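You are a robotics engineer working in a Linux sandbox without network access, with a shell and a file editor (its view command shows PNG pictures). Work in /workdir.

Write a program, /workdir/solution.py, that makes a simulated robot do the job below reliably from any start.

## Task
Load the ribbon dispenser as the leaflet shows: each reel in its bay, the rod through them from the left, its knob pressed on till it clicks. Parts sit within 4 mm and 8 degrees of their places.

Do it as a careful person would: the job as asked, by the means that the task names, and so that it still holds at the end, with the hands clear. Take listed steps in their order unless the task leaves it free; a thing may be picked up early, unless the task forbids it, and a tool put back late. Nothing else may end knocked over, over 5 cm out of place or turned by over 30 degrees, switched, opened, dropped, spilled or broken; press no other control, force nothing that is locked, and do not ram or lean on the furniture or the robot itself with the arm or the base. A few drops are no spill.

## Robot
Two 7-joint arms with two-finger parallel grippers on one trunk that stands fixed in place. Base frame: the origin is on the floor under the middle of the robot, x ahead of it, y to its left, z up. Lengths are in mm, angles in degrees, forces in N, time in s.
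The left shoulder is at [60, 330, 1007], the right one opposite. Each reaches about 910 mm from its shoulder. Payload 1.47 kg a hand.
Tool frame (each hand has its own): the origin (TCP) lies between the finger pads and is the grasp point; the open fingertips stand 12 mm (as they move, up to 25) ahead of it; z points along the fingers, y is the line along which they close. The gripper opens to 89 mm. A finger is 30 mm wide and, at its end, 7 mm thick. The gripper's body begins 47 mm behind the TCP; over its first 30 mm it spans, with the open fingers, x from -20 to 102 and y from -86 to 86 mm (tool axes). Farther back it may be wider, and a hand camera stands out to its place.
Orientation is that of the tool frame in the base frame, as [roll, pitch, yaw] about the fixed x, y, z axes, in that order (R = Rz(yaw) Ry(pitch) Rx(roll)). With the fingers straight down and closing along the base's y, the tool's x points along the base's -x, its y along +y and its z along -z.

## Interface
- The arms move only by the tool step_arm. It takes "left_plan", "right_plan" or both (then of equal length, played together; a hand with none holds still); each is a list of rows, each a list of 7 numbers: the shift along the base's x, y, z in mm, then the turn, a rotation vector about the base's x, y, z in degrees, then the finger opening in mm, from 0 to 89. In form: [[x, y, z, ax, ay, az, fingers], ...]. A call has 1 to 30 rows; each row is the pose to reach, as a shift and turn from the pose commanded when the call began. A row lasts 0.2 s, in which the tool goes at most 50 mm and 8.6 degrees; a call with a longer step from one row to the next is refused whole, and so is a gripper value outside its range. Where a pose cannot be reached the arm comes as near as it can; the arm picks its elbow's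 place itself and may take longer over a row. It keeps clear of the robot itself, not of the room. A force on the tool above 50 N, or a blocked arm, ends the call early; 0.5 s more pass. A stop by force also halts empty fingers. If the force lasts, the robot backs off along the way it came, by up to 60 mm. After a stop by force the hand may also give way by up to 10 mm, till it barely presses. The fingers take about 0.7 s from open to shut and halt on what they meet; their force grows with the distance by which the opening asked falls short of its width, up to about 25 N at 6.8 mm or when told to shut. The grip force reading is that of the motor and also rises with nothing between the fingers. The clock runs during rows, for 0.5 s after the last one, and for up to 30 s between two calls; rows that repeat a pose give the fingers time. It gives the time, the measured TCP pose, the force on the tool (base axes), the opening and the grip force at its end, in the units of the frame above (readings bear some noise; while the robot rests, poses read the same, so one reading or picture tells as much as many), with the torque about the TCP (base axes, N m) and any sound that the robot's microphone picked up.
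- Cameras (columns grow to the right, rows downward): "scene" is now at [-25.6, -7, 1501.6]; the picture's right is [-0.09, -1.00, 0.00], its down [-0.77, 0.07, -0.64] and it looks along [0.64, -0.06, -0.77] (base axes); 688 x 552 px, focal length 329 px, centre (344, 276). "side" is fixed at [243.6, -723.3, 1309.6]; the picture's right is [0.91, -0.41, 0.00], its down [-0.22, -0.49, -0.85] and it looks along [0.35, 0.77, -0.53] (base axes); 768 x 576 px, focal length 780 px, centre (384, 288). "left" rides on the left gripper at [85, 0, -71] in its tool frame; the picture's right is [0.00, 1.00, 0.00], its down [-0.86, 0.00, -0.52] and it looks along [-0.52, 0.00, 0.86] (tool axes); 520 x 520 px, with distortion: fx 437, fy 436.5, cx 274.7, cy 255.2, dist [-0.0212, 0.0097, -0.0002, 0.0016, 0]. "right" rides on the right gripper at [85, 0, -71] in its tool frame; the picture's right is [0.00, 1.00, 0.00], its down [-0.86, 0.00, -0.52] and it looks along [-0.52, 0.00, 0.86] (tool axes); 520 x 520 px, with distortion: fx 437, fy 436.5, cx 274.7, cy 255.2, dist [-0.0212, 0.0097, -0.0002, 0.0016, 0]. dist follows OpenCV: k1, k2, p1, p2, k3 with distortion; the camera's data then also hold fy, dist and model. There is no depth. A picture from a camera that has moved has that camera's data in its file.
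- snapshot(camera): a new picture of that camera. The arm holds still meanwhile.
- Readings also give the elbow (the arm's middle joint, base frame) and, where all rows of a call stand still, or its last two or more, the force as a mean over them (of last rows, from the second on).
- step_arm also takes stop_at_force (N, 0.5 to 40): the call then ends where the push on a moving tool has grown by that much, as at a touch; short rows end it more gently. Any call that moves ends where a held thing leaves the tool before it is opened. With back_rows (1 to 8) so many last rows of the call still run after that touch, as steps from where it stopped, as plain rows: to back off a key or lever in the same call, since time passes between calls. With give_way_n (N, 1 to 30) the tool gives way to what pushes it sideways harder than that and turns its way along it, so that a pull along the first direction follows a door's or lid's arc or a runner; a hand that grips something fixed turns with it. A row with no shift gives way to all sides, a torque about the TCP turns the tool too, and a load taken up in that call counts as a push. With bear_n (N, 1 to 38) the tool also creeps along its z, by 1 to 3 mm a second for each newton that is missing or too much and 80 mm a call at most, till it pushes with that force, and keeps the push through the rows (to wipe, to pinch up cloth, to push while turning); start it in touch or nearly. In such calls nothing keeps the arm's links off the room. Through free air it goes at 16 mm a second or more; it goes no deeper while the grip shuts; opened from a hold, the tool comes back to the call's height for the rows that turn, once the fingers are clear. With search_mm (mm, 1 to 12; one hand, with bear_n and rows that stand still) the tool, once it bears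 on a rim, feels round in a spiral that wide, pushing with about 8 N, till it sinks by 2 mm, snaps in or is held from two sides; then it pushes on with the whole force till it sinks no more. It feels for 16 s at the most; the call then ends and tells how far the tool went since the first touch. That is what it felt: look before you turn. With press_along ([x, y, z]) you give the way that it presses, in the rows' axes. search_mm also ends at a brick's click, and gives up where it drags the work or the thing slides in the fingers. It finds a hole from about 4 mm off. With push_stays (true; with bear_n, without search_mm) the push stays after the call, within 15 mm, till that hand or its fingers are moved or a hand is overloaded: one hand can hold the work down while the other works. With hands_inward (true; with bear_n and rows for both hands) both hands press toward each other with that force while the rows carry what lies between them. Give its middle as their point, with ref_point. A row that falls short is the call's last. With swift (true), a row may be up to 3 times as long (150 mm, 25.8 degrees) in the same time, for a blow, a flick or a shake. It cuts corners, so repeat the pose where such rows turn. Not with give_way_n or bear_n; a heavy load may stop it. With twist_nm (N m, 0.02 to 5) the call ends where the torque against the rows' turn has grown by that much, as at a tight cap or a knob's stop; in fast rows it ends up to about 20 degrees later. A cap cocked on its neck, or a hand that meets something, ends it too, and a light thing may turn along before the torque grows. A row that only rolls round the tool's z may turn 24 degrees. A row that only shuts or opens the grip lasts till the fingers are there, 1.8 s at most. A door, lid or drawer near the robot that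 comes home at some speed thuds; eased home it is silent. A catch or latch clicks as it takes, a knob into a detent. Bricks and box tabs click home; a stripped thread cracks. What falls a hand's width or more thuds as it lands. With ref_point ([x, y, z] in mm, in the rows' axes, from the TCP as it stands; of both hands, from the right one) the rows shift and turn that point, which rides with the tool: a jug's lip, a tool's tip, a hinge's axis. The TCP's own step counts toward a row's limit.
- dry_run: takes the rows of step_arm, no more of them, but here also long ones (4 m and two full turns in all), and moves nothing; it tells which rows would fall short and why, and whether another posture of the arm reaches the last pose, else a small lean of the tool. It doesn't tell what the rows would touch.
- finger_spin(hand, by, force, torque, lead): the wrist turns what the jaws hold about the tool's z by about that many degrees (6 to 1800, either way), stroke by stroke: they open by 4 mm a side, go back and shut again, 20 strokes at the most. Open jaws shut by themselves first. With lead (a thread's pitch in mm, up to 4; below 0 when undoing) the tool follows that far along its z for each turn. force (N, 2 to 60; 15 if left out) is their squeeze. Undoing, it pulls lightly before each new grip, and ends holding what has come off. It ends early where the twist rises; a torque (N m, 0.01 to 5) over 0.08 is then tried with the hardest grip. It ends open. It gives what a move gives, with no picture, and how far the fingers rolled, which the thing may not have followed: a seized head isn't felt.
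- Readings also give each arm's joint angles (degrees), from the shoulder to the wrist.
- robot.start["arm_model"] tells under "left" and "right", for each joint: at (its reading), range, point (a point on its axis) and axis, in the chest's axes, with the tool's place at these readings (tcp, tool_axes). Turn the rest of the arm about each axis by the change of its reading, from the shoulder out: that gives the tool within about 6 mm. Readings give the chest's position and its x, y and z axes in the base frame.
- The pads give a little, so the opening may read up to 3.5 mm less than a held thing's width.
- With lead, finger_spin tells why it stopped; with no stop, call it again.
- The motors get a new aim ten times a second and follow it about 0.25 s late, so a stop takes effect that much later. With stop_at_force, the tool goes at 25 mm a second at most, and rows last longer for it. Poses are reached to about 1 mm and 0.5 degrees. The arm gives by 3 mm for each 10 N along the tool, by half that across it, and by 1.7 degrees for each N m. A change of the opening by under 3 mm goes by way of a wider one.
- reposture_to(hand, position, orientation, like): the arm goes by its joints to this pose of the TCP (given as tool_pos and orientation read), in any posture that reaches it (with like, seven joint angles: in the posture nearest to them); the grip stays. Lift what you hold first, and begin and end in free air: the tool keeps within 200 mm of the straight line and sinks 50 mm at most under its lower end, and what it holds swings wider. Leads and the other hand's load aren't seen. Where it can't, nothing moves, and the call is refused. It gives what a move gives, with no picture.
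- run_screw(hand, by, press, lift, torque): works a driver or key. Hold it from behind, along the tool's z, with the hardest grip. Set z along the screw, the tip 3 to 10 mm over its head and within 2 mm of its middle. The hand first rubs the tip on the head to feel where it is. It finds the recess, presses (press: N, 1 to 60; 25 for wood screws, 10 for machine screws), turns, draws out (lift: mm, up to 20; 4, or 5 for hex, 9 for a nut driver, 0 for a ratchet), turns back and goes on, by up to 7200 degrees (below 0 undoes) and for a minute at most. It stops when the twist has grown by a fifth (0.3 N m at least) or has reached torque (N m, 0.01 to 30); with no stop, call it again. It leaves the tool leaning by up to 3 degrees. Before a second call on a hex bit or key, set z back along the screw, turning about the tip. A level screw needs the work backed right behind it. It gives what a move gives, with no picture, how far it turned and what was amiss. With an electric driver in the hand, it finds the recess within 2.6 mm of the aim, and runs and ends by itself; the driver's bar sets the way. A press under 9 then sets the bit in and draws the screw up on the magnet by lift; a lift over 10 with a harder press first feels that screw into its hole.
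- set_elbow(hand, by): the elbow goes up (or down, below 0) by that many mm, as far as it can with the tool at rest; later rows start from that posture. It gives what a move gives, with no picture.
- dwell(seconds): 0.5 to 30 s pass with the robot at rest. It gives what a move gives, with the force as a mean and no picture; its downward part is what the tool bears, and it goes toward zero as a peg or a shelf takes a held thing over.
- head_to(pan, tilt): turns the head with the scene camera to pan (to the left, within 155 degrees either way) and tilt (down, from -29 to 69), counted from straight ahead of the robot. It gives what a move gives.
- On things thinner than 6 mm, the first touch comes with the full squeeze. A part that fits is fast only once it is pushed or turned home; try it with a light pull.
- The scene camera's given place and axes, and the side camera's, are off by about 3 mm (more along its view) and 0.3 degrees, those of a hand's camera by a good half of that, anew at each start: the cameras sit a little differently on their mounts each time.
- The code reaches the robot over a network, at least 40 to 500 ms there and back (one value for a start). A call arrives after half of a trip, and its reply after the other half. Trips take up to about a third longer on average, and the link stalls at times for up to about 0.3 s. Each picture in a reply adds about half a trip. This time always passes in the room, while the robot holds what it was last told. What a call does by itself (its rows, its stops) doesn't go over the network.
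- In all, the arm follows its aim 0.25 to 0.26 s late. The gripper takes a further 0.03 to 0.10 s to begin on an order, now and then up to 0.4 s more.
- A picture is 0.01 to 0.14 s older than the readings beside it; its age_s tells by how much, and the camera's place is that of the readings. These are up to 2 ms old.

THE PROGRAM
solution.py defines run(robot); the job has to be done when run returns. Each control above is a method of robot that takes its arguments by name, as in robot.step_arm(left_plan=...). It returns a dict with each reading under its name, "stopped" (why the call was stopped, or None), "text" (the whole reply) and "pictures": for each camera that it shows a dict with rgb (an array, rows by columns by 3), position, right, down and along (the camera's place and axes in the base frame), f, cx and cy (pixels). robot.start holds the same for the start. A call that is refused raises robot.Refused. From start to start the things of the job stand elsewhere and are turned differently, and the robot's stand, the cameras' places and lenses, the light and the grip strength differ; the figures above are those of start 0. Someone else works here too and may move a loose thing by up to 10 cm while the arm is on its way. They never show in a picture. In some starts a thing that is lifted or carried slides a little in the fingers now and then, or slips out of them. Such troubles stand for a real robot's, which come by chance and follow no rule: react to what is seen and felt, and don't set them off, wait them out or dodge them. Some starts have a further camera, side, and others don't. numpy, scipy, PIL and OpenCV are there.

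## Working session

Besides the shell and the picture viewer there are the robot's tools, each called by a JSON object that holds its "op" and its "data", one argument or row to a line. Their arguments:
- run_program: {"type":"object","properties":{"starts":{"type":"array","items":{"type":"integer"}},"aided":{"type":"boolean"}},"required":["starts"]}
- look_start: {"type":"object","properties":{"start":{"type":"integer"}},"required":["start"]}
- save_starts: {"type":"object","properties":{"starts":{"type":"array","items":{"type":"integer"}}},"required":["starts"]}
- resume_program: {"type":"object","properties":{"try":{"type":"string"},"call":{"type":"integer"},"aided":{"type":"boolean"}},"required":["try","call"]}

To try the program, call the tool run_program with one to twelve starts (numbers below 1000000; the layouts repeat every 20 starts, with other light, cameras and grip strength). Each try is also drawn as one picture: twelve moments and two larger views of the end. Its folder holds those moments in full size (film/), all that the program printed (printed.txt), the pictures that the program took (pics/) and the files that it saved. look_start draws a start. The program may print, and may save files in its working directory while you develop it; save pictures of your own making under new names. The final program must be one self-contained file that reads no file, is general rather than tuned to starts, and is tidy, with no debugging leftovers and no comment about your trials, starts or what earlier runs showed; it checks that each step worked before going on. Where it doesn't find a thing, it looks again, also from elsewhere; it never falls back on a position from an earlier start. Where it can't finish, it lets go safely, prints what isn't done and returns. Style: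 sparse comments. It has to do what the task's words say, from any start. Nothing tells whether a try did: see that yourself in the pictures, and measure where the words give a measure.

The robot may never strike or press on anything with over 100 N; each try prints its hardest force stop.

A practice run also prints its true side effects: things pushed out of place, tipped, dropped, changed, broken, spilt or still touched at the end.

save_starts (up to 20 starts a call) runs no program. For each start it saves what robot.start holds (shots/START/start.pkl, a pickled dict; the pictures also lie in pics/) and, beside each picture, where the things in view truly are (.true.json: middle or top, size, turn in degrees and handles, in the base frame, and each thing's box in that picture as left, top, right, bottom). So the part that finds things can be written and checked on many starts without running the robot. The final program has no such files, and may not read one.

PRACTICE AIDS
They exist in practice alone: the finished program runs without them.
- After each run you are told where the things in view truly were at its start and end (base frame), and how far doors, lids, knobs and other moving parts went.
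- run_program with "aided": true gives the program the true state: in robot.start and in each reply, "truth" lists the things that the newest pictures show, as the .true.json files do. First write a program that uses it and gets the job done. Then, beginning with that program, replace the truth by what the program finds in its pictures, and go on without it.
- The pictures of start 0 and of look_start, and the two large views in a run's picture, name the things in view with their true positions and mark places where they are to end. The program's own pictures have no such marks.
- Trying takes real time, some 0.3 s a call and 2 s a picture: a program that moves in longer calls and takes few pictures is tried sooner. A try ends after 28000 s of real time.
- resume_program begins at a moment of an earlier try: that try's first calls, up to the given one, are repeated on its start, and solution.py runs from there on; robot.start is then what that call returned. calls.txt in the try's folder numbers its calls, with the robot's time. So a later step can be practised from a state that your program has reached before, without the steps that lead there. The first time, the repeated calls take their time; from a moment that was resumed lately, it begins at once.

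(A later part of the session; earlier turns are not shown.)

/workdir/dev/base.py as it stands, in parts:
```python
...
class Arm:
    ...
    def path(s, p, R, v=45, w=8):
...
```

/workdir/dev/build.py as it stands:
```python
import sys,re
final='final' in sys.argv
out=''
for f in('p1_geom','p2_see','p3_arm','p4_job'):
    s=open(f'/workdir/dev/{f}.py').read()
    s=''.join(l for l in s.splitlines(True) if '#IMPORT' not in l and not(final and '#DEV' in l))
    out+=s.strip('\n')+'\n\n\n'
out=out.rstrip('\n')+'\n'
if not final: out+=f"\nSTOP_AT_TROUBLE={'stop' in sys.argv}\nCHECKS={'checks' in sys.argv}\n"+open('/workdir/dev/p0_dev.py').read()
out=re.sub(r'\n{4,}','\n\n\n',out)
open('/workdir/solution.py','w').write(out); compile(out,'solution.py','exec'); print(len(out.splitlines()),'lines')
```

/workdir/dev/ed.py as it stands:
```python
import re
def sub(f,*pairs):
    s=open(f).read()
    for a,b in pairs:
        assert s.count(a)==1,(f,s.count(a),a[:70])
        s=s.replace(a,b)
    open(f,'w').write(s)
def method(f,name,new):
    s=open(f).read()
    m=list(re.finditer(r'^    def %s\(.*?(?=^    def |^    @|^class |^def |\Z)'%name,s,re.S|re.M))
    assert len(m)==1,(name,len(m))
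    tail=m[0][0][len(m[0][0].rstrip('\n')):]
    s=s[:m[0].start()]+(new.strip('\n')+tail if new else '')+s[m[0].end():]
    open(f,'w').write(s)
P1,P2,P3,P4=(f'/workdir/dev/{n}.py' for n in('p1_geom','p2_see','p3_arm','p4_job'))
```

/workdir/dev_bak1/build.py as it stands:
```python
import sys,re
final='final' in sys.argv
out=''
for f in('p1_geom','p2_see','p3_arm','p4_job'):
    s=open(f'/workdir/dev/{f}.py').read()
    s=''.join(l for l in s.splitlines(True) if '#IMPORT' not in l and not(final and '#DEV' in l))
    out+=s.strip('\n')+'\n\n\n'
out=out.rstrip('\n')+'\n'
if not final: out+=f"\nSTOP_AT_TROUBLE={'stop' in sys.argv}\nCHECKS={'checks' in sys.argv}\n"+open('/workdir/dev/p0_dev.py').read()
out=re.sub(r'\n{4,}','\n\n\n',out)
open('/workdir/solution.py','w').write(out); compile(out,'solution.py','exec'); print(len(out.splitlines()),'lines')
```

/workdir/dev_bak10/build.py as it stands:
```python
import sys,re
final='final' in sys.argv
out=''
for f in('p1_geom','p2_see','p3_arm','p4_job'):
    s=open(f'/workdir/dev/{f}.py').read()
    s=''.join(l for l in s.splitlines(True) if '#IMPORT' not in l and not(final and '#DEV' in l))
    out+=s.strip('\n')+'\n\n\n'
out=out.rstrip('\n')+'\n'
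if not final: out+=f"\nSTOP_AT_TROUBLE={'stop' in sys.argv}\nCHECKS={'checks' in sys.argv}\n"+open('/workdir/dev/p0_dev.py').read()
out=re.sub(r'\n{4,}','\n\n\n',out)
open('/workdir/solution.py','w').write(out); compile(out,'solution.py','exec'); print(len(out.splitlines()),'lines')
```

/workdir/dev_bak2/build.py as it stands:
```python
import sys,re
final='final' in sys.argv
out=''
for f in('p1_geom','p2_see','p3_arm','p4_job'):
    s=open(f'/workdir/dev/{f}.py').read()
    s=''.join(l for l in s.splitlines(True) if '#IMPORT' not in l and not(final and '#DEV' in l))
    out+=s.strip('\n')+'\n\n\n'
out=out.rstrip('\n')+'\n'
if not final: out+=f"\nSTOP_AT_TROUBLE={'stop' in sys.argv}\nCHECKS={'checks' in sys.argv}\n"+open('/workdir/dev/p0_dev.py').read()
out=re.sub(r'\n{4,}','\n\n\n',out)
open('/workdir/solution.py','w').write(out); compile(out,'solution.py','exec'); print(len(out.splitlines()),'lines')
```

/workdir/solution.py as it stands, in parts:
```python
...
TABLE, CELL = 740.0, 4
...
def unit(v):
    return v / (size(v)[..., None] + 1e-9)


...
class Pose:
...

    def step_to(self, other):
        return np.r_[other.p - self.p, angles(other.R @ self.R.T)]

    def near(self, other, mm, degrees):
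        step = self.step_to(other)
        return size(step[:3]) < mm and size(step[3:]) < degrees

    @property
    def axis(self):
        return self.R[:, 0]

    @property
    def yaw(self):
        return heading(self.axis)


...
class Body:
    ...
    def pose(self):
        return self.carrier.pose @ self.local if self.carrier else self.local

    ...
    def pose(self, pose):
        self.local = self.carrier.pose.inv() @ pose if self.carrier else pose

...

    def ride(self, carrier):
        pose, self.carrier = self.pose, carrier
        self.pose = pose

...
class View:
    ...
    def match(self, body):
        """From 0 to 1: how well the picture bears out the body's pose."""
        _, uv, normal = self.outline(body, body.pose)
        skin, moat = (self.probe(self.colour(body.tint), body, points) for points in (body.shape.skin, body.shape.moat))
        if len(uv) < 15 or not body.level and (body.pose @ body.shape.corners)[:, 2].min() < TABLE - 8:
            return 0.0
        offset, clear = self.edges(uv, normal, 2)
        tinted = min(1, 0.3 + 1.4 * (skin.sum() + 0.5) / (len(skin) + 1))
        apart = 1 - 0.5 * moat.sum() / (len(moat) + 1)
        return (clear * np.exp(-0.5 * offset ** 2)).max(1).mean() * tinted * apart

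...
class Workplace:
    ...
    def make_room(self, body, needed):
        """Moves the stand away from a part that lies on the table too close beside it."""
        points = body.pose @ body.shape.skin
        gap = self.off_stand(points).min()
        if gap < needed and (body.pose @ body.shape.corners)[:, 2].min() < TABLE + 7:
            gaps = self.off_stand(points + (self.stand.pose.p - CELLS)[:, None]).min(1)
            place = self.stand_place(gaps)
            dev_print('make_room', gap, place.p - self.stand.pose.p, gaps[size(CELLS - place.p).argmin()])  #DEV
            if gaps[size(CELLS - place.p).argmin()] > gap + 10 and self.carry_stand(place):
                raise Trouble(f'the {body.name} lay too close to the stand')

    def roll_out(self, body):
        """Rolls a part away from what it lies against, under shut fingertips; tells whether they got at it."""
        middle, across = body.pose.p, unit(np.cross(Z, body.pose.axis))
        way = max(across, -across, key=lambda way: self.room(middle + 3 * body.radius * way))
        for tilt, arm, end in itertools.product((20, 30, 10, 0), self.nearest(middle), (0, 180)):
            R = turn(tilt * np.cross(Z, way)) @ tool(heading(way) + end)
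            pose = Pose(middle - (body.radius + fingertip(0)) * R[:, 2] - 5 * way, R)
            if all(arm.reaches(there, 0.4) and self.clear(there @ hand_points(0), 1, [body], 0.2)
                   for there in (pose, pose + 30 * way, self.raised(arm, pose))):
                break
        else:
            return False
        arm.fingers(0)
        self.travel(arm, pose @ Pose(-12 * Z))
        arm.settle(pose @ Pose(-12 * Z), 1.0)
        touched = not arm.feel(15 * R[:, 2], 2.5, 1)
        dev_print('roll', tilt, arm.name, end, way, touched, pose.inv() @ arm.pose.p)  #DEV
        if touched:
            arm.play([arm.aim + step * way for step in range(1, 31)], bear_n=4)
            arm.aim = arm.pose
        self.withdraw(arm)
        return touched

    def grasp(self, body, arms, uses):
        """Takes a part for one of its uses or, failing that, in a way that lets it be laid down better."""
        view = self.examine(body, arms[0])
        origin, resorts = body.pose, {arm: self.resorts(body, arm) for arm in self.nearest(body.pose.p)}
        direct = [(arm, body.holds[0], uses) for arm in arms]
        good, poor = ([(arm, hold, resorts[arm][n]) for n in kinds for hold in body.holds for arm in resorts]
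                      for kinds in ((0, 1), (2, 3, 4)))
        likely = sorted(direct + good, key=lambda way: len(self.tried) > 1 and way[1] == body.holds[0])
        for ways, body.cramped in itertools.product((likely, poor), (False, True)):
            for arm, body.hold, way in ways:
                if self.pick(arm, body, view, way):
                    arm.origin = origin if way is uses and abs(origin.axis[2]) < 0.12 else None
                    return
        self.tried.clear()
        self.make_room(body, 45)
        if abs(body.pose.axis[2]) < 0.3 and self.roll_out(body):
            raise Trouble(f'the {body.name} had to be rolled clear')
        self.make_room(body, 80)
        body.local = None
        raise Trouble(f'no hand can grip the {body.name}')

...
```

```bash
cd /workdir; for n in 6001 6002; do echo == $n; grep -v "^  " runs/042_start$n/log.txt | cut -c1-200; done; grep -l "disagree" runs/*/printed.txt | wc -l; ls -d runs/* | wc -l; grep -c "stand disagree" runs/*/printed.txt | grep -v ":0"
```

```text
== 6001
leaflet leaflet [634.88  21.04 740.  ] yaw -86.79 pitch 0.00 match [0.66]  
track stand [525.9    5.42 736.66] yaw -88.00 pitch -0.00 match [0.23]  ([538.0, 12.0, 774.0], 77.0, 0)
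likeliest [0.38 0.3 ]
search stand [534.37   4.9  741.36] yaw -102.68 pitch 0.00 match [0.38]  ([538.0, 12.0, 774.0], 77.0, 0)
track stand [534.7    4.61 738.24] yaw -102.40 pitch 0.00 match [0.06]  ([462.0, 53.0, 774.0], 77.0, 0)
likeliest [0.59 0.51]
search stand [460.7   51.86 741.79] yaw 77.50 pitch -0.00 match [0.59]  ([462.0, 53.0, 774.0], 77.0, 0)
track stand [462.72  53.94 741.43] yaw 77.49 pitch -0.00 match [0.54]  ([462.0, 53.0, 774.0], 77.0, 0)
likeliest [0.59 0.59]
calibrate [24.89 -3.93 -0.51 -0.02  0.36 -0.02] [0.38 0.59 0.54] stand [482.35  36.29 740.  ] yaw 77.78 pitch -0.00 match [0.14 0.19 0.26]  ([462.0, 53.0, 774.0], 77.0, 0)
TROUBLE the views of the stand disagree
track stand [478.42  35.38 742.76] yaw 78.65 pitch -0.00 match [0.18]  ([462.0, 53.0, 774.0], 77.0, 0)
likeliest [0.61 0.53]
search stand [459.93  53.48 741.47] yaw 77.51 pitch 0.00 match [0.61]  ([462.0, 53.0, 774.0], 77.0, 0)
track stand [460.19  53.23 741.22] yaw 77.52 pitch 0.00 match [0.53]  ([462.0, 53.0, 774.0], 77.0, 0)
track stand [460.84  51.75 741.61] yaw 77.51 pitch 0.00 match [0.57]  ([462.0, 53.0, 774.0], 77.0, 0)
track stand [462.65  53.31 741.6 ] yaw 77.51 pitch -0.00 match [0.6]  ([462.0, 53.0, 774.0], 77.0, 0)
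likeliest [1.68 1.43]
calibrate [-1.12 -0.13  1.44  0.06 -0.03 -0.23] [0.53 0.57 0.6 ] stand [461.36  52.85 740.  ] yaw 77.72 pitch -0.00 match [0.52 0.56 0.6 ]  ([462.0, 53.0, 774.0], 77.0, 0)
track stand [461.47  52.66 740.  ] yaw 77.70 pitch 0.00 match [0.56]  ([462.0, 53.0, 774.0], 77.0, 0)
track stand [525.96  11.55 740.03] yaw -90.12 pitch 0.00 match [0.5]  ([526.0, 12.0, 774.0], -90.0, 0)
track stand [525.87  11.73 740.44] yaw -89.92 pitch 0.00 match [0.48]  ([526.0, 12.0, 774.0], -90.0, 0)
track stand [525.94  11.45 740.61] yaw -90.04 pitch 0.00 match [0.55]  ([526.0, 12.0, 774.0], -90.0, 0)
likeliest [1.53 1.25]
calibrate [ 0.52  0.2   0.26  0.1  -0.13 -0.02] [0.5  0.48 0.55] stand [525.87  11.66 740.  ] yaw -90.07 pitch -0.00 match [0.49 0.48 0.55]  ([526.0, 12.0, 774.0], -90.0, 0)
== 6002
leaflet leaflet [711.93 -46.54 740.  ] yaw -89.59 pitch -0.00 match [0.65]  
track stand [612.28   1.1  741.4 ] yaw -89.70 pitch -0.00 match [0.23]  ([617.0, 5.0, 774.0], -74.0, 0)
likeliest [0.57 0.48]
search stand [614.47   2.76 740.35] yaw -74.43 pitch 0.00 match [0.57]  ([617.0, 5.0, 774.0], -74.0, 0)
track stand [615.68   7.05 740.57] yaw -74.29 pitch 0.00 match [0.54]  ([617.0, 5.0, 774.0], -74.0, 0)
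track stand [619.24   3.98 740.6 ] yaw -74.26 pitch 0.00 match [0.56]  ([617.0, 5.0, 774.0], -74.0, 0)
likeliest [1.67 1.42]
calibrate [ 1.23  0.38  0.47  0.13  0.4  -0.12] [0.57 0.54 0.56] stand [616.66   4.57 740.  ] yaw -74.10 pitch -0.00 match [0.57 0.54 0.56]  ([617.0, 5.0, 774.0], -74.0, 0)
track stand [618.34   3.93 739.46] yaw -74.62 pitch -0.00 match [0.52]  ([617.0, 5.0, 774.0], -74.0, 0)
track stand [617.39   6.49 739.69] yaw -74.81 pitch -0.00 match [0.56]  ([617.0, 5.0, 774.0], -74.0, 0)
track stand [615.24   3.57 739.78] yaw -74.75 pitch -0.00 match [0.58]  ([617.0, 5.0, 774.0], -74.0, 0)
likeliest [1.62 1.4 ]
calibrate [ 1.97 -0.71 -0.46 -0.11 -0.05  0.34] [0.52 0.56 0.58] stand [616.84   4.56 740.  ] yaw -75.08 pitch -0.00 match [0.5  0.56 0.57]  ([617.0, 5.0, 774.0], -74.0, 0)
19
237
runs/012_start10/printed.txt:6
runs/012_start14/printed.txt:4
runs/019_start1046/printed.txt:1
runs/021_start10/printed.txt:1
runs/021_start17/printed.txt:1
runs/021_start4/printed.txt:1
runs/022_start5/printed.txt:1
runs/024_start2001/printed.txt:2
runs/032_start4013/printed.txt:1
runs/033_start5014/printed.txt:1
runs/034_start5002/printed.txt:1
runs/034_start5006/printed.txt:1
runs/034_start5009/printed.txt:1
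runs/038_start14/printed.txt:1
runs/039_start6001/printed.txt:1
runs/039_start6002/printed.txt:2
runs/042_start6001/printed.txt:1
```

```bash
cd /workdir/dev; python - <<'E'
from ed import *
sub(P1,('''    def ride(self, carrier):
''','''    @property
    def bottom(self):
        return (self.pose @ self.shape.corners)[:, 2].min()

    def ride(self, carrier):
'''))
sub(P2,("(body.pose @ body.shape.corners)[:, 2].min() < TABLE - 8","body.bottom < TABLE - 8"))
sub(P4,("(body.pose @ body.shape.corners)[:, 2].min() < TABLE + 7","body.bottom < TABLE + 7"),
('''        middle, across = body.pose.p, unit(np.cross(Z, body.pose.axis))
''','''        if abs(body.pose.axis[2]) > 0.3 or body.bottom > TABLE + (16 if body is self.knob else 7):
            return False
        middle, across = body.pose.p, unit(np.cross(Z, body.pose.axis))
'''),
("        if abs(body.pose.axis[2]) < 0.3 and self.roll_out(body):","        if self.roll_out(body):"))
E
cd ..; python dev/build.py final; awk 'length>120{print FILENAME": "FNR": "length}' solution.py; grep -n "DEV\|dev_\|truth" solution.py; diff dev_bak9/final_v4.py solution.py; cp dev/p*.py dev_bak10/; cp solution.py dev_bak10/final_v5.py; md5sum solution.py
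```

```text
1652 lines
218a219,222
>     @property
>     def bottom(self):
>         return (self.pose @ self.shape.corners)[:, 2].min()
> 
448c452
<         if len(uv) < 15 or not body.level and (body.pose @ body.shape.corners)[:, 2].min() < TABLE - 8:
---
>         if len(uv) < 15 or not body.level and body.bottom < TABLE - 8:
1282c1286
<         if gap < needed and (body.pose @ body.shape.corners)[:, 2].min() < TABLE + 7:
---
>         if gap < needed and body.bottom < TABLE + 7:
1287a1292,1315
>     def roll_out(self, body):
>         """Rolls a part away from what it lies against, under shut fingertips; tells whether they got at it."""
>         if abs(body.pose.axis[2]) > 0.3 or body.bottom > TABLE + (16 if body is self.knob else 7):
>             return False
>         middle, across = body.pose.p, unit(np.cross(Z, body.pose.axis))
>         way = max(across, -across, key=lambda way: self.room(middle + 3 * body.radius * way))
>         for tilt, arm, end in itertools.product((20, 30, 10, 0), self.nearest(middle), (0, 180)):
>             R = turn(tilt * np.cross(Z, way)) @ tool(heading(way) + end)
>             pose = Pose(middle - (body.radius + fingertip(0)) * R[:, 2] - 5 * way, R)
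>             if all(arm.reaches(there, 0.4) and self.clear(there @ hand_points(0), 1, [body], 0.2)
>                    for there in (pose, pose + 30 * way, self.raised(arm, pose))):
>                 break
>         else:
>             return False
>         arm.fingers(0)
>         self.travel(arm, pose @ Pose(-12 * Z))
>         arm.settle(pose @ Pose(-12 * Z), 1.0)
>         touched = not arm.feel(15 * R[:, 2], 2.5, 1)
>         if touched:
>             arm.play([arm.aim + step * way for step in range(1, 31)], bear_n=4)
>             arm.aim = arm.pose
>         self.withdraw(arm)
>         return touched
> 
1302a1331,1333
>         if self.roll_out(body):
>             raise Trouble(f'the {body.name} had to be rolled clear')
>         self.make_room(body, 80)
f7eb58f5cab34c230d91ef6df9a5cc79  solution.py
```

{"op": "run_program", "data": {
  "starts": [6010,6011,6012,6013,6014,6015,6016,6017,6018,6019]
}}

```text
start 6010: the program ran to its end; ended at 986 s after 423 calls; force stops 0; side effects: dispenser rod on the floor; picture: runs/043_start6010/film.png
truly, at the start (base frame, mm): ribbon dispenser stand middle [695.0, -80.0, 774.0], turned 13.0 degrees; satin ribbon reel middle [699.0, -277.0, 777.0], turned -172.0 degrees; satin ribbon reel middle [631.0, -287.0, 777.0], turned -172.0 degrees; satin ribbon reel middle [756.0, -270.0, 777.0], turned -172.0 degrees; dispenser rod middle [663.0, 158.0, 766.0], turned -47.0 degrees; rod knob middle [724.0, 124.0, 764.0], turned 98.0 degrees; rod rest middle [691.0, 160.0, 753.0], turned -79.0 degrees
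truly, at the end (base frame, mm): ribbon dispenser stand middle [630.0, -41.0, 774.0], turned -90.0 degrees; satin ribbon reel middle [630.0, -6.0, 789.0], turned 0.0 degrees; satin ribbon reel middle [630.0, -36.0, 788.0], turned 0.0 degrees; satin ribbon reel middle [630.0, -71.0, 789.0], turned -180.0 degrees; dispenser rod middle [391.0, 74.0, 8.0], turned -122.0 degrees; rod knob middle [724.0, 124.0, 764.0], turned 9.0 degrees; letter peg middle [520.0, 480.0, 767.0], turned -90.0 degrees; letter peg middle [575.0, 480.0, 767.0], turned -90.0 degrees; letter rack middle [575.0, 480.0, 750.0], turned -90.0 degrees; letter peg middle [630.0, 480.0, 767.0], turned -90.0 degrees; peg holder middle [575.0, 665.0, 758.0], turned -90.0 degrees
While loading the pink reel: the pink reel slipped out of the fingers.
While threading the rod: the rod slipped out of the fingers.
While threading the rod: the rod was not found.
While threading the rod: no hand can grip the rod.
While threading the rod: the rod was not found.
While threading the rod: the rod was not found.
Stopped, since the rod was not found. Not done: threading the rod, pressing the knob on.

start 6011: the program ran to its end; ended at 631 s after 325 calls; force stops 0; side effects: none; picture: runs/043_start6011/film.png
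truly, at the start (base frame, mm): ribbon dispenser stand middle [575.0, -163.0, 774.0], turned -32.0 degrees; satin ribbon reel middle [585.0, -344.0, 777.0], turned 175.0 degrees; satin ribbon reel middle [516.0, -338.0, 777.0], turned 175.0 degrees; satin ribbon reel middle [642.0, -349.0, 777.0], turned 175.0 degrees; dispenser rod middle [558.0, 178.0, 766.0], turned -56.0 degrees; rod knob middle [613.0, 134.0, 764.0], turned 89.0 degrees; spool cradle middle [573.0, -343.0, 752.0], turned -5.0 degrees; rod rest middle [586.0, 175.0, 753.0], turned -89.0 degrees; leaflet middle [794.0, -95.0, 873.0], turned -90.0 degrees
truly, at the end (base frame, mm): ribbon dispenser stand middle [610.0, -15.0, 774.0], turned -90.0 degrees; satin ribbon reel middle [610.0, 20.0, 789.0], turned 0.0 degrees; satin ribbon reel middle [610.0, -10.0, 789.0], turned -180.0 degrees; satin ribbon reel middle [610.0, -45.0, 789.0], turned -1.0 degrees; dispenser rod middle [610.0, -11.0, 791.0], turned 0.0 degrees; rod knob middle [610.0, -82.0, 791.0], turned -8.0 degrees; letter peg middle [420.0, 430.0, 767.0], turned -90.0 degrees; letter peg middle [475.0, 430.0, 767.0], turned -90.0 degrees; letter rack middle [475.0, 430.0, 750.0], turned -90.0 degrees; letter peg middle [530.0, 430.0, 767.0], turned -90.0 degrees; peg holder middle [475.0, 615.0, 758.0], turned -90.0 degrees; spool cradle middle [573.0, -343.0, 752.0], turned -5.0 degrees; stamp handle middle [575.0, 615.0, 790.0], turned -90.0 degrees; handle rest middle [575.0, 615.0, 749.0], turned -90.0 degrees
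While loading the pink reel: the pink reel slipped out of the fingers.
While loading the pink reel: the pink reel lay too close to the stand.
The dispenser is loaded.

start 6012: the program ran to its end; ended at 606 s after 296 calls; force stops 0; side effects: none; picture: runs/043_start6012/film.png
truly, at the start (base frame, mm): ribbon dispenser stand middle [585.0, -148.0, 774.0], turned -56.0 degrees; satin ribbon reel middle [644.0, -370.0, 777.0], turned 156.0 degrees; satin ribbon reel middle [581.0, -342.0, 777.0], turned 156.0 degrees; satin ribbon reel middle [696.0, -393.0, 777.0], turned 156.0 degrees; dispenser rod middle [634.0, 132.0, 766.0], turned -44.0 degrees; rod knob middle [697.0, 101.0, 764.0], turned 101.0 degrees; spool cradle middle [633.0, -365.0, 752.0], turned -24.0 degrees; rod rest middle [662.0, 135.0, 753.0], turned -76.0 degrees; letter peg middle [470.0, 380.0, 767.0], turned -90.0 degrees; letter peg middle [525.0, 380.0, 767.0], turned -90.0 degrees; letter peg middle [580.0, 380.0, 767.0], turned -90.0 degrees; letter rack middle [525.0, 380.0, 750.0], turned -90.0 degrees
truly, at the end (base frame, mm): ribbon dispenser stand middle [586.0, -52.0, 774.0], turned -90.0 degrees; satin ribbon reel middle [586.0, -18.0, 789.0], turned -180.0 degrees; satin ribbon reel middle [586.0, -48.0, 789.0], turned -180.0 degrees; satin ribbon reel middle [586.0, -83.0, 789.0], turned -180.0 degrees; dispenser rod middle [586.0, -49.0, 791.0], turned -180.0 degrees; rod knob middle [586.0, -120.0, 791.0], turned 1.0 degrees; letter peg middle [470.0, 380.0, 767.0], turned -90.0 degrees; letter peg middle [525.0, 380.0, 767.0], turned -90.0 degrees; letter rack middle [525.0, 380.0, 750.0], turned -90.0 degrees; peg holder middle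 [525.0, 565.0, 758.0], turned -90.0 degrees; letter peg middle [580.0, 380.0, 767.0], turned -90.0 degrees; stamp handle middle [625.0, 565.0, 790.0], turned -90.0 degrees; spool cradle middle [633.0, -364.0, 752.0], turned -24.0 degrees; handle rest middle [625.0, 565.0, 749.0], turned -90.0 degrees; letter peg middle [470.0, 750.0, 767.0], turned -90.0 degrees; letter peg middle [525.0, 750.0, 767.0], turned -90.0 degrees
The dispenser is loaded.

start 6013: the program ran to its end; ended at 640 s after 357 calls; force stops 0; side effects: none; picture: runs/043_start6013/film.png
truly, at the start (base frame, mm): ribbon dispenser stand middle [621.0, -88.0, 774.0], turned -155.0 degrees; satin ribbon reel middle [645.0, -273.0, 777.0], turned -173.0 degrees; satin ribbon reel middle [577.0, -282.0, 777.0], turned -173.0 degrees; satin ribbon reel middle [702.0, -266.0, 777.0], turned -173.0 degrees; dispenser rod middle [603.0, 193.0, 766.0], turned -66.0 degrees; rod knob middle [650.0, 140.0, 764.0], turned 79.0 degrees; rod rest middle [630.0, 185.0, 753.0], turned -98.0 degrees
truly, at the end (base frame, mm): ribbon dispenser stand middle [602.0, -26.0, 774.0], turned -90.0 degrees; satin ribbon reel middle [603.0, 9.0, 789.0], turned 0.0 degrees; satin ribbon reel middle [603.0, -22.0, 789.0], turned 0.0 degrees; satin ribbon reel middle [602.0, -56.0, 789.0], turned 0.0 degrees; dispenser rod middle [603.0, -22.0, 791.0], turned 0.0 degrees; rod knob middle [602.0, -93.0, 791.0], turned 0.0 degrees; letter peg middle [470.0, 480.0, 767.0], turned -90.0 degrees; letter peg middle [525.0, 480.0, 767.0], turned -90.0 degrees; letter rack middle [525.0, 480.0, 750.0], turned -90.0 degrees; letter peg middle [580.0, 480.0, 767.0], turned -90.0 degrees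; peg holder middle [525.0, 665.0, 758.0], turned -90.0 degrees; spool cradle middle [634.0, -275.0, 752.0], turned 8.0 degrees; stamp handle middle [625.0, 665.0, 790.0], turned -90.0 degrees
While pressing the knob on: the knob is not where it was.
The dispenser is loaded.

start 6014: the program ran to its end; ended at 1151 s after 563 calls; force stops 0; side effects: none; picture: runs/043_start6014/film.png
truly, at the start (base frame, mm): ribbon dispenser stand middle [600.0, -90.0, 774.0], turned 111.0 degrees; satin ribbon reel middle [628.0, -339.0, 777.0], turned -173.0 degrees; satin ribbon reel middle [560.0, -348.0, 777.0], turned -173.0 degrees; satin ribbon reel middle [685.0, -332.0, 777.0], turned -173.0 degrees; dispenser rod middle [613.0, 206.0, 766.0], turned -73.0 degrees; rod knob middle [653.0, 149.0, 764.0], turned 72.0 degrees; peg holder middle [525.0, 615.0, 758.0], turned -90.0 degrees; stamp handle middle [625.0, 615.0, 790.0], turned -90.0 degrees; letter peg middle [470.0, 800.0, 767.0], turned -90.0 degrees; letter peg middle [525.0, 800.0, 767.0], turned -90.0 degrees; handle rest middle [625.0, 615.0, 749.0], turned -90.0 degrees; letter peg middle [580.0, 800.0, 767.0], turned -90.0 degrees; letter rack middle [525.0, 800.0, 750.0], turned -90.0 degrees; letter peg middle [470.0, 430.0, 767.0], turned -90.0 degrees; letter peg middle [525.0, 430.0, 767.0], turned -90.0 degrees; letter peg middle [580.0, 430.0, 767.0], turned -90.0 degrees
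truly, at the end (base frame, mm): ribbon dispenser stand middle [606.0, -23.0, 774.0], turned -90.0 degrees; satin ribbon reel middle [606.0, 11.0, 789.0], turned 0.0 degrees; satin ribbon reel middle [606.0, -20.0, 789.0], turned 0.0 degrees; satin ribbon reel middle [606.0, -54.0, 789.0], turned 0.0 degrees; dispenser rod middle [606.0, -20.0, 791.0], turned 180.0 degrees; rod knob middle [606.0, -91.0, 791.0], turned 0.0 degrees; letter peg middle [470.0, 430.0, 767.0], turned -90.0 degrees; letter peg middle [525.0, 430.0, 767.0], turned -90.0 degrees; letter rack middle [525.0, 430.0, 750.0], turned -90.0 degrees; letter peg middle [580.0, 430.0, 767.0], turned -90.0 degrees; peg holder middle [525.0, 615.0, 758.0], turned -90.0 degrees; spool cradle middle [616.0, -341.0, 752.0], turned 7.0 degrees; stamp handle middle [625.0, 615.0, 790.0], turned -90.0 degrees; handle rest middle [625.0, 615.0, 749.0], turned -90.0 degrees
While setting the stand: the views of the stand disagree.
While setting the stand: the stand is not where it was.
While setting the stand: the views of the stand disagree.
While setting the stand: the stand is not where it was.
While setting the stand: the views of the stand disagree.
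While threading the rod: the rod slipped out of the fingers.
While pressing the knob on: the knob slipped out of the fingers.
The dispenser is loaded.

start 6015: the program ran to its end; ended at 546 s after 285 calls; force stops 0; side effects: none; picture: runs/043_start6015/film.png
truly, at the start (base frame, mm): ribbon dispenser stand middle [592.0, -157.0, 774.0], turned 121.0 degrees; satin ribbon reel middle [598.0, -328.0, 777.0], turned -169.0 degrees; satin ribbon reel middle [530.0, -342.0, 777.0], turned -169.0 degrees; satin ribbon reel middle [654.0, -317.0, 777.0], turned -169.0 degrees; dispenser rod middle [534.0, 192.0, 766.0], turned -74.0 degrees; rod knob middle [572.0, 134.0, 764.0], turned 70.0 degrees; spool cradle middle [586.0, -330.0, 752.0], turned 11.0 degrees; rod rest middle [559.0, 180.0, 753.0], turned -107.0 degrees
truly, at the end (base frame, mm): ribbon dispenser stand middle [574.0, -69.0, 774.0], turned -90.0 degrees; satin ribbon reel middle [574.0, -35.0, 789.0], turned 180.0 degrees; satin ribbon reel middle [574.0, -65.0, 789.0], turned 180.0 degrees; satin ribbon reel middle [574.0, -100.0, 789.0], turned 180.0 degrees; dispenser rod middle [574.0, -65.0, 791.0], turned 180.0 degrees; rod knob middle [573.0, -137.0, 791.0], turned 179.0 degrees; letter peg middle [420.0, 430.0, 767.0], turned -90.0 degrees; letter peg middle [475.0, 430.0, 767.0], turned -90.0 degrees; letter rack middle [475.0, 430.0, 750.0], turned -90.0 degrees; letter peg middle [530.0, 430.0, 767.0], turned -90.0 degrees; peg holder middle [475.0, 615.0, 758.0], turned -90.0 degrees; stamp handle middle [575.0, 615.0, 790.0], turned -90.0 degrees; spool cradle middle [586.0, -331.0, 752.0], turned 11.0 degrees; handle rest middle [575.0,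 615.0, 749.0], turned -90.0 degrees; rod rest middle [560.0, 180.0, 753.0], turned -107.0 degrees
The dispenser is loaded.

start 6016: the program ran to its end; ended at 672 s after 325 calls; force stops 0; side effects: none; picture: runs/043_start6016/film.png
truly, at the start (base frame, mm): ribbon dispenser stand middle [677.0, -28.0, 774.0], turned -53.0 degrees; satin ribbon reel middle [684.0, -276.0, 777.0], turned -158.0 degrees; satin ribbon reel middle [620.0, -301.0, 777.0], turned -158.0 degrees; satin ribbon reel middle [737.0, -255.0, 777.0], turned -158.0 degrees; dispenser rod middle [658.0, 244.0, 766.0], turned -61.0 degrees; rod knob middle [709.0, 196.0, 764.0], turned 84.0 degrees; rod rest middle [685.0, 239.0, 753.0], turned -93.0 degrees; spool cradle middle [673.0, -280.0, 752.0], turned 22.0 degrees
truly, at the end (base frame, mm): ribbon dispenser stand middle [634.0, 0.0, 774.0], turned -90.0 degrees; satin ribbon reel middle [634.0, 35.0, 789.0], turned -180.0 degrees; satin ribbon reel middle [634.0, 4.0, 789.0], turned -180.0 degrees; satin ribbon reel middle [634.0, -30.0, 789.0], turned -180.0 degrees; dispenser rod middle [634.0, 4.0, 791.0], turned -180.0 degrees; rod knob middle [634.0, -67.0, 791.0], turned -180.0 degrees; letter peg middle [520.0, 480.0, 767.0], turned -90.0 degrees; letter peg middle [575.0, 480.0, 767.0], turned -90.0 degrees; letter rack middle [575.0, 480.0, 750.0], turned -90.0 degrees; letter peg middle [630.0, 480.0, 767.0], turned -90.0 degrees; peg holder middle [575.0, 665.0, 758.0], turned -90.0 degrees
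While setting the stand: the views of the stand disagree.
The dispenser is loaded.

start 6017: the program ran to its end; ended at 759 s after 378 calls; force stops 0; side effects: none; picture: runs/043_start6017/film.png
truly, at the start (base frame, mm): ribbon dispenser stand middle [574.0, -118.0, 774.0], turned -44.0 degrees; satin ribbon reel middle [583.0, -342.0, 777.0], turned 149.0 degrees; satin ribbon reel middle [524.0, -307.0, 777.0], turned 149.0 degrees; satin ribbon reel middle [632.0, -372.0, 777.0], turned 149.0 degrees; dispenser rod middle [549.0, 189.0, 766.0], turned -55.0 degrees; rod knob middle [604.0, 147.0, 764.0], turned 90.0 degrees; rod rest middle [577.0, 187.0, 753.0], turned -88.0 degrees; spool cradle middle [573.0, -336.0, 752.0], turned -31.0 degrees; letter peg middle [530.0, 430.0, 767.0], turned -90.0 degrees; letter peg middle [475.0, 430.0, 767.0], turned -90.0 degrees; letter rack middle [475.0, 430.0, 750.0], turned -90.0 degrees; letter peg middle [420.0, 430.0, 767.0], turned -90.0 degrees; leaflet middle [794.0, -95.0, 873.0], turned -90.0 degrees; stamp handle middle [575.0, 615.0, 790.0], turned -90.0 degrees; leaflet middle [763.0, 615.0, 873.0], turned -90.0 degrees
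truly, at the end (base frame, mm): ribbon dispenser stand middle [575.0, -69.0, 774.0], turned -90.0 degrees; satin ribbon reel middle [575.0, -35.0, 789.0], turned 0.0 degrees; satin ribbon reel middle [575.0, -65.0, 789.0], turned 0.0 degrees; satin ribbon reel middle [575.0, -100.0, 789.0], turned 0.0 degrees; dispenser rod middle [575.0, -66.0, 791.0], turned -180.0 degrees; rod knob middle [575.0, -137.0, 791.0], turned 180.0 degrees; letter peg middle [420.0, 430.0, 767.0], turned -90.0 degrees; letter peg middle [475.0, 430.0, 767.0], turned -90.0 degrees; letter rack middle [475.0, 430.0, 750.0], turned -90.0 degrees; letter peg middle [530.0, 430.0, 767.0], turned -90.0 degrees; peg holder middle [475.0, 615.0, 758.0], turned -90.0 degrees; spool cradle middle [574.0, -336.0, 752.0], turned -31.0 degrees; stamp handle middle [575.0, 615.0, 790.0], turned -90.0 degrees; handle rest middle [575.0, 615.0, 749.0], turned -90.0 degrees; rod rest middle [577.0, 187.0, 753.0], turned -88.0 degrees
While threading the rod: the rod slipped out of the fingers.
While threading the rod: the rod is not where it was.
The dispenser is loaded.

start 6018: the program ran to its end; ended at 620 s after 325 calls; force stops 0; side effects: none; picture: runs/043_start6018/film.png
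truly, at the start (base frame, mm): ribbon dispenser stand middle [671.0, 0.0, 774.0], turned -18.0 degrees; satin ribbon reel middle [694.0, -227.0, 777.0], turned -156.0 degrees; satin ribbon reel middle [630.0, -254.0, 777.0], turned -156.0 degrees; satin ribbon reel middle [746.0, -204.0, 777.0], turned -156.0 degrees; dispenser rod middle [605.0, 190.0, 766.0], turned -62.0 degrees; rod knob middle [655.0, 140.0, 764.0], turned 83.0 degrees; rod rest middle [633.0, 184.0, 753.0], turned -95.0 degrees; letter peg middle [520.0, 480.0, 767.0], turned -90.0 degrees; letter peg middle [575.0, 480.0, 767.0], turned -90.0 degrees; letter rack middle [575.0, 480.0, 750.0], turned -90.0 degrees; letter peg middle [630.0, 480.0, 767.0], turned -90.0 degrees
truly, at the end (base frame, mm): ribbon dispenser stand middle [628.0, -14.0, 774.0], turned -91.0 degrees; satin ribbon reel middle [629.0, 20.0, 789.0], turned -1.0 degrees; satin ribbon reel middle [628.0, -11.0, 789.0], turned 0.0 degrees; satin ribbon reel middle [627.0, -45.0, 789.0], turned -1.0 degrees; dispenser rod middle [628.0, -10.0, 791.0], turned -1.0 degrees; rod knob middle [627.0, -81.0, 791.0], turned 179.0 degrees; letter peg middle [520.0, 480.0, 767.0], turned -90.0 degrees; letter peg middle [575.0, 480.0, 767.0], turned -90.0 degrees; letter rack middle [575.0, 480.0, 750.0], turned -90.0 degrees; letter peg middle [630.0, 480.0, 767.0], turned -90.0 degrees; peg holder middle [575.0, 665.0, 758.0], turned -90.0 degrees
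The dispenser is loaded.

start 6019: the program ran to its end; ended at 740 s after 373 calls; force stops 0; side effects: none; picture: runs/043_start6019/film.png
truly, at the start (base frame, mm): ribbon dispenser stand middle [699.0, -42.0, 774.0], turned -136.0 degrees; satin ribbon reel middle [750.0, -219.0, 777.0], turned -180.0 degrees; satin ribbon reel middle [681.0, -220.0, 777.0], turned -180.0 degrees; satin ribbon reel middle [807.0, -219.0, 777.0], turned -180.0 degrees; dispenser rod middle [730.0, 205.0, 766.0], turned -70.0 degrees; rod knob middle [772.0, 149.0, 764.0], turned 74.0 degrees; rod rest middle [756.0, 195.0, 753.0], turned -103.0 degrees; spool cradle middle [738.0, -219.0, 752.0], turned 0.0 degrees
truly, at the end (base frame, mm): ribbon dispenser stand middle [671.0, 1.0, 774.0], turned -90.0 degrees; satin ribbon reel middle [671.0, 35.0, 789.0], turned 1.0 degrees; satin ribbon reel middle [671.0, 4.0, 789.0], turned -180.0 degrees; satin ribbon reel middle [671.0, -30.0, 789.0], turned 1.0 degrees; dispenser rod middle [671.0, 4.0, 791.0], turned 0.0 degrees; rod knob middle [671.0, -68.0, 791.0], turned -180.0 degrees; letter peg middle [570.0, 530.0, 767.0], turned -90.0 degrees; letter peg middle [625.0, 530.0, 767.0], turned -90.0 degrees; letter rack middle [625.0, 530.0, 750.0], turned -90.0 degrees; letter peg middle [680.0, 530.0, 767.0], turned -90.0 degrees
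While loading the pink reel: the pink reel slipped out of the fingers.
The dispenser is loaded.
```

```bash
cd /workdir; python - <<'E'
import cv2,numpy as np,glob,os
def sheet(fs,out,cols,s=1.0):
    ims=[]
    for f in fs:
        im=cv2.resize(cv2.imread(f),(int(520*s),)*2,interpolation=cv2.INTER_AREA); cv2.putText(im,os.path.basename(f)[:-4],(4,16),0,0.5,(0,255,255),1); ims.append(im)
    while len(ims)%cols: ims.append(ims[0]*0)
    cv2.imwrite(out,np.vstack([np.hstack(ims[i:i+cols]) for i in range(0,len(ims),cols)]))
hand=lambda n:[f for f in sorted(glob.glob(f'runs/043_start{n}/pics/*.png')) if 'left' in f or 'right' in f]
sheet(hand(6011)[-2:],'v/a.png',2,1.4)
sheet(hand(6014)[4:24],'v/b.png',5,0.65)
sheet(hand(6010)[-36:],'v/c.png',9,0.42)
E
```

```text
(no output)
```

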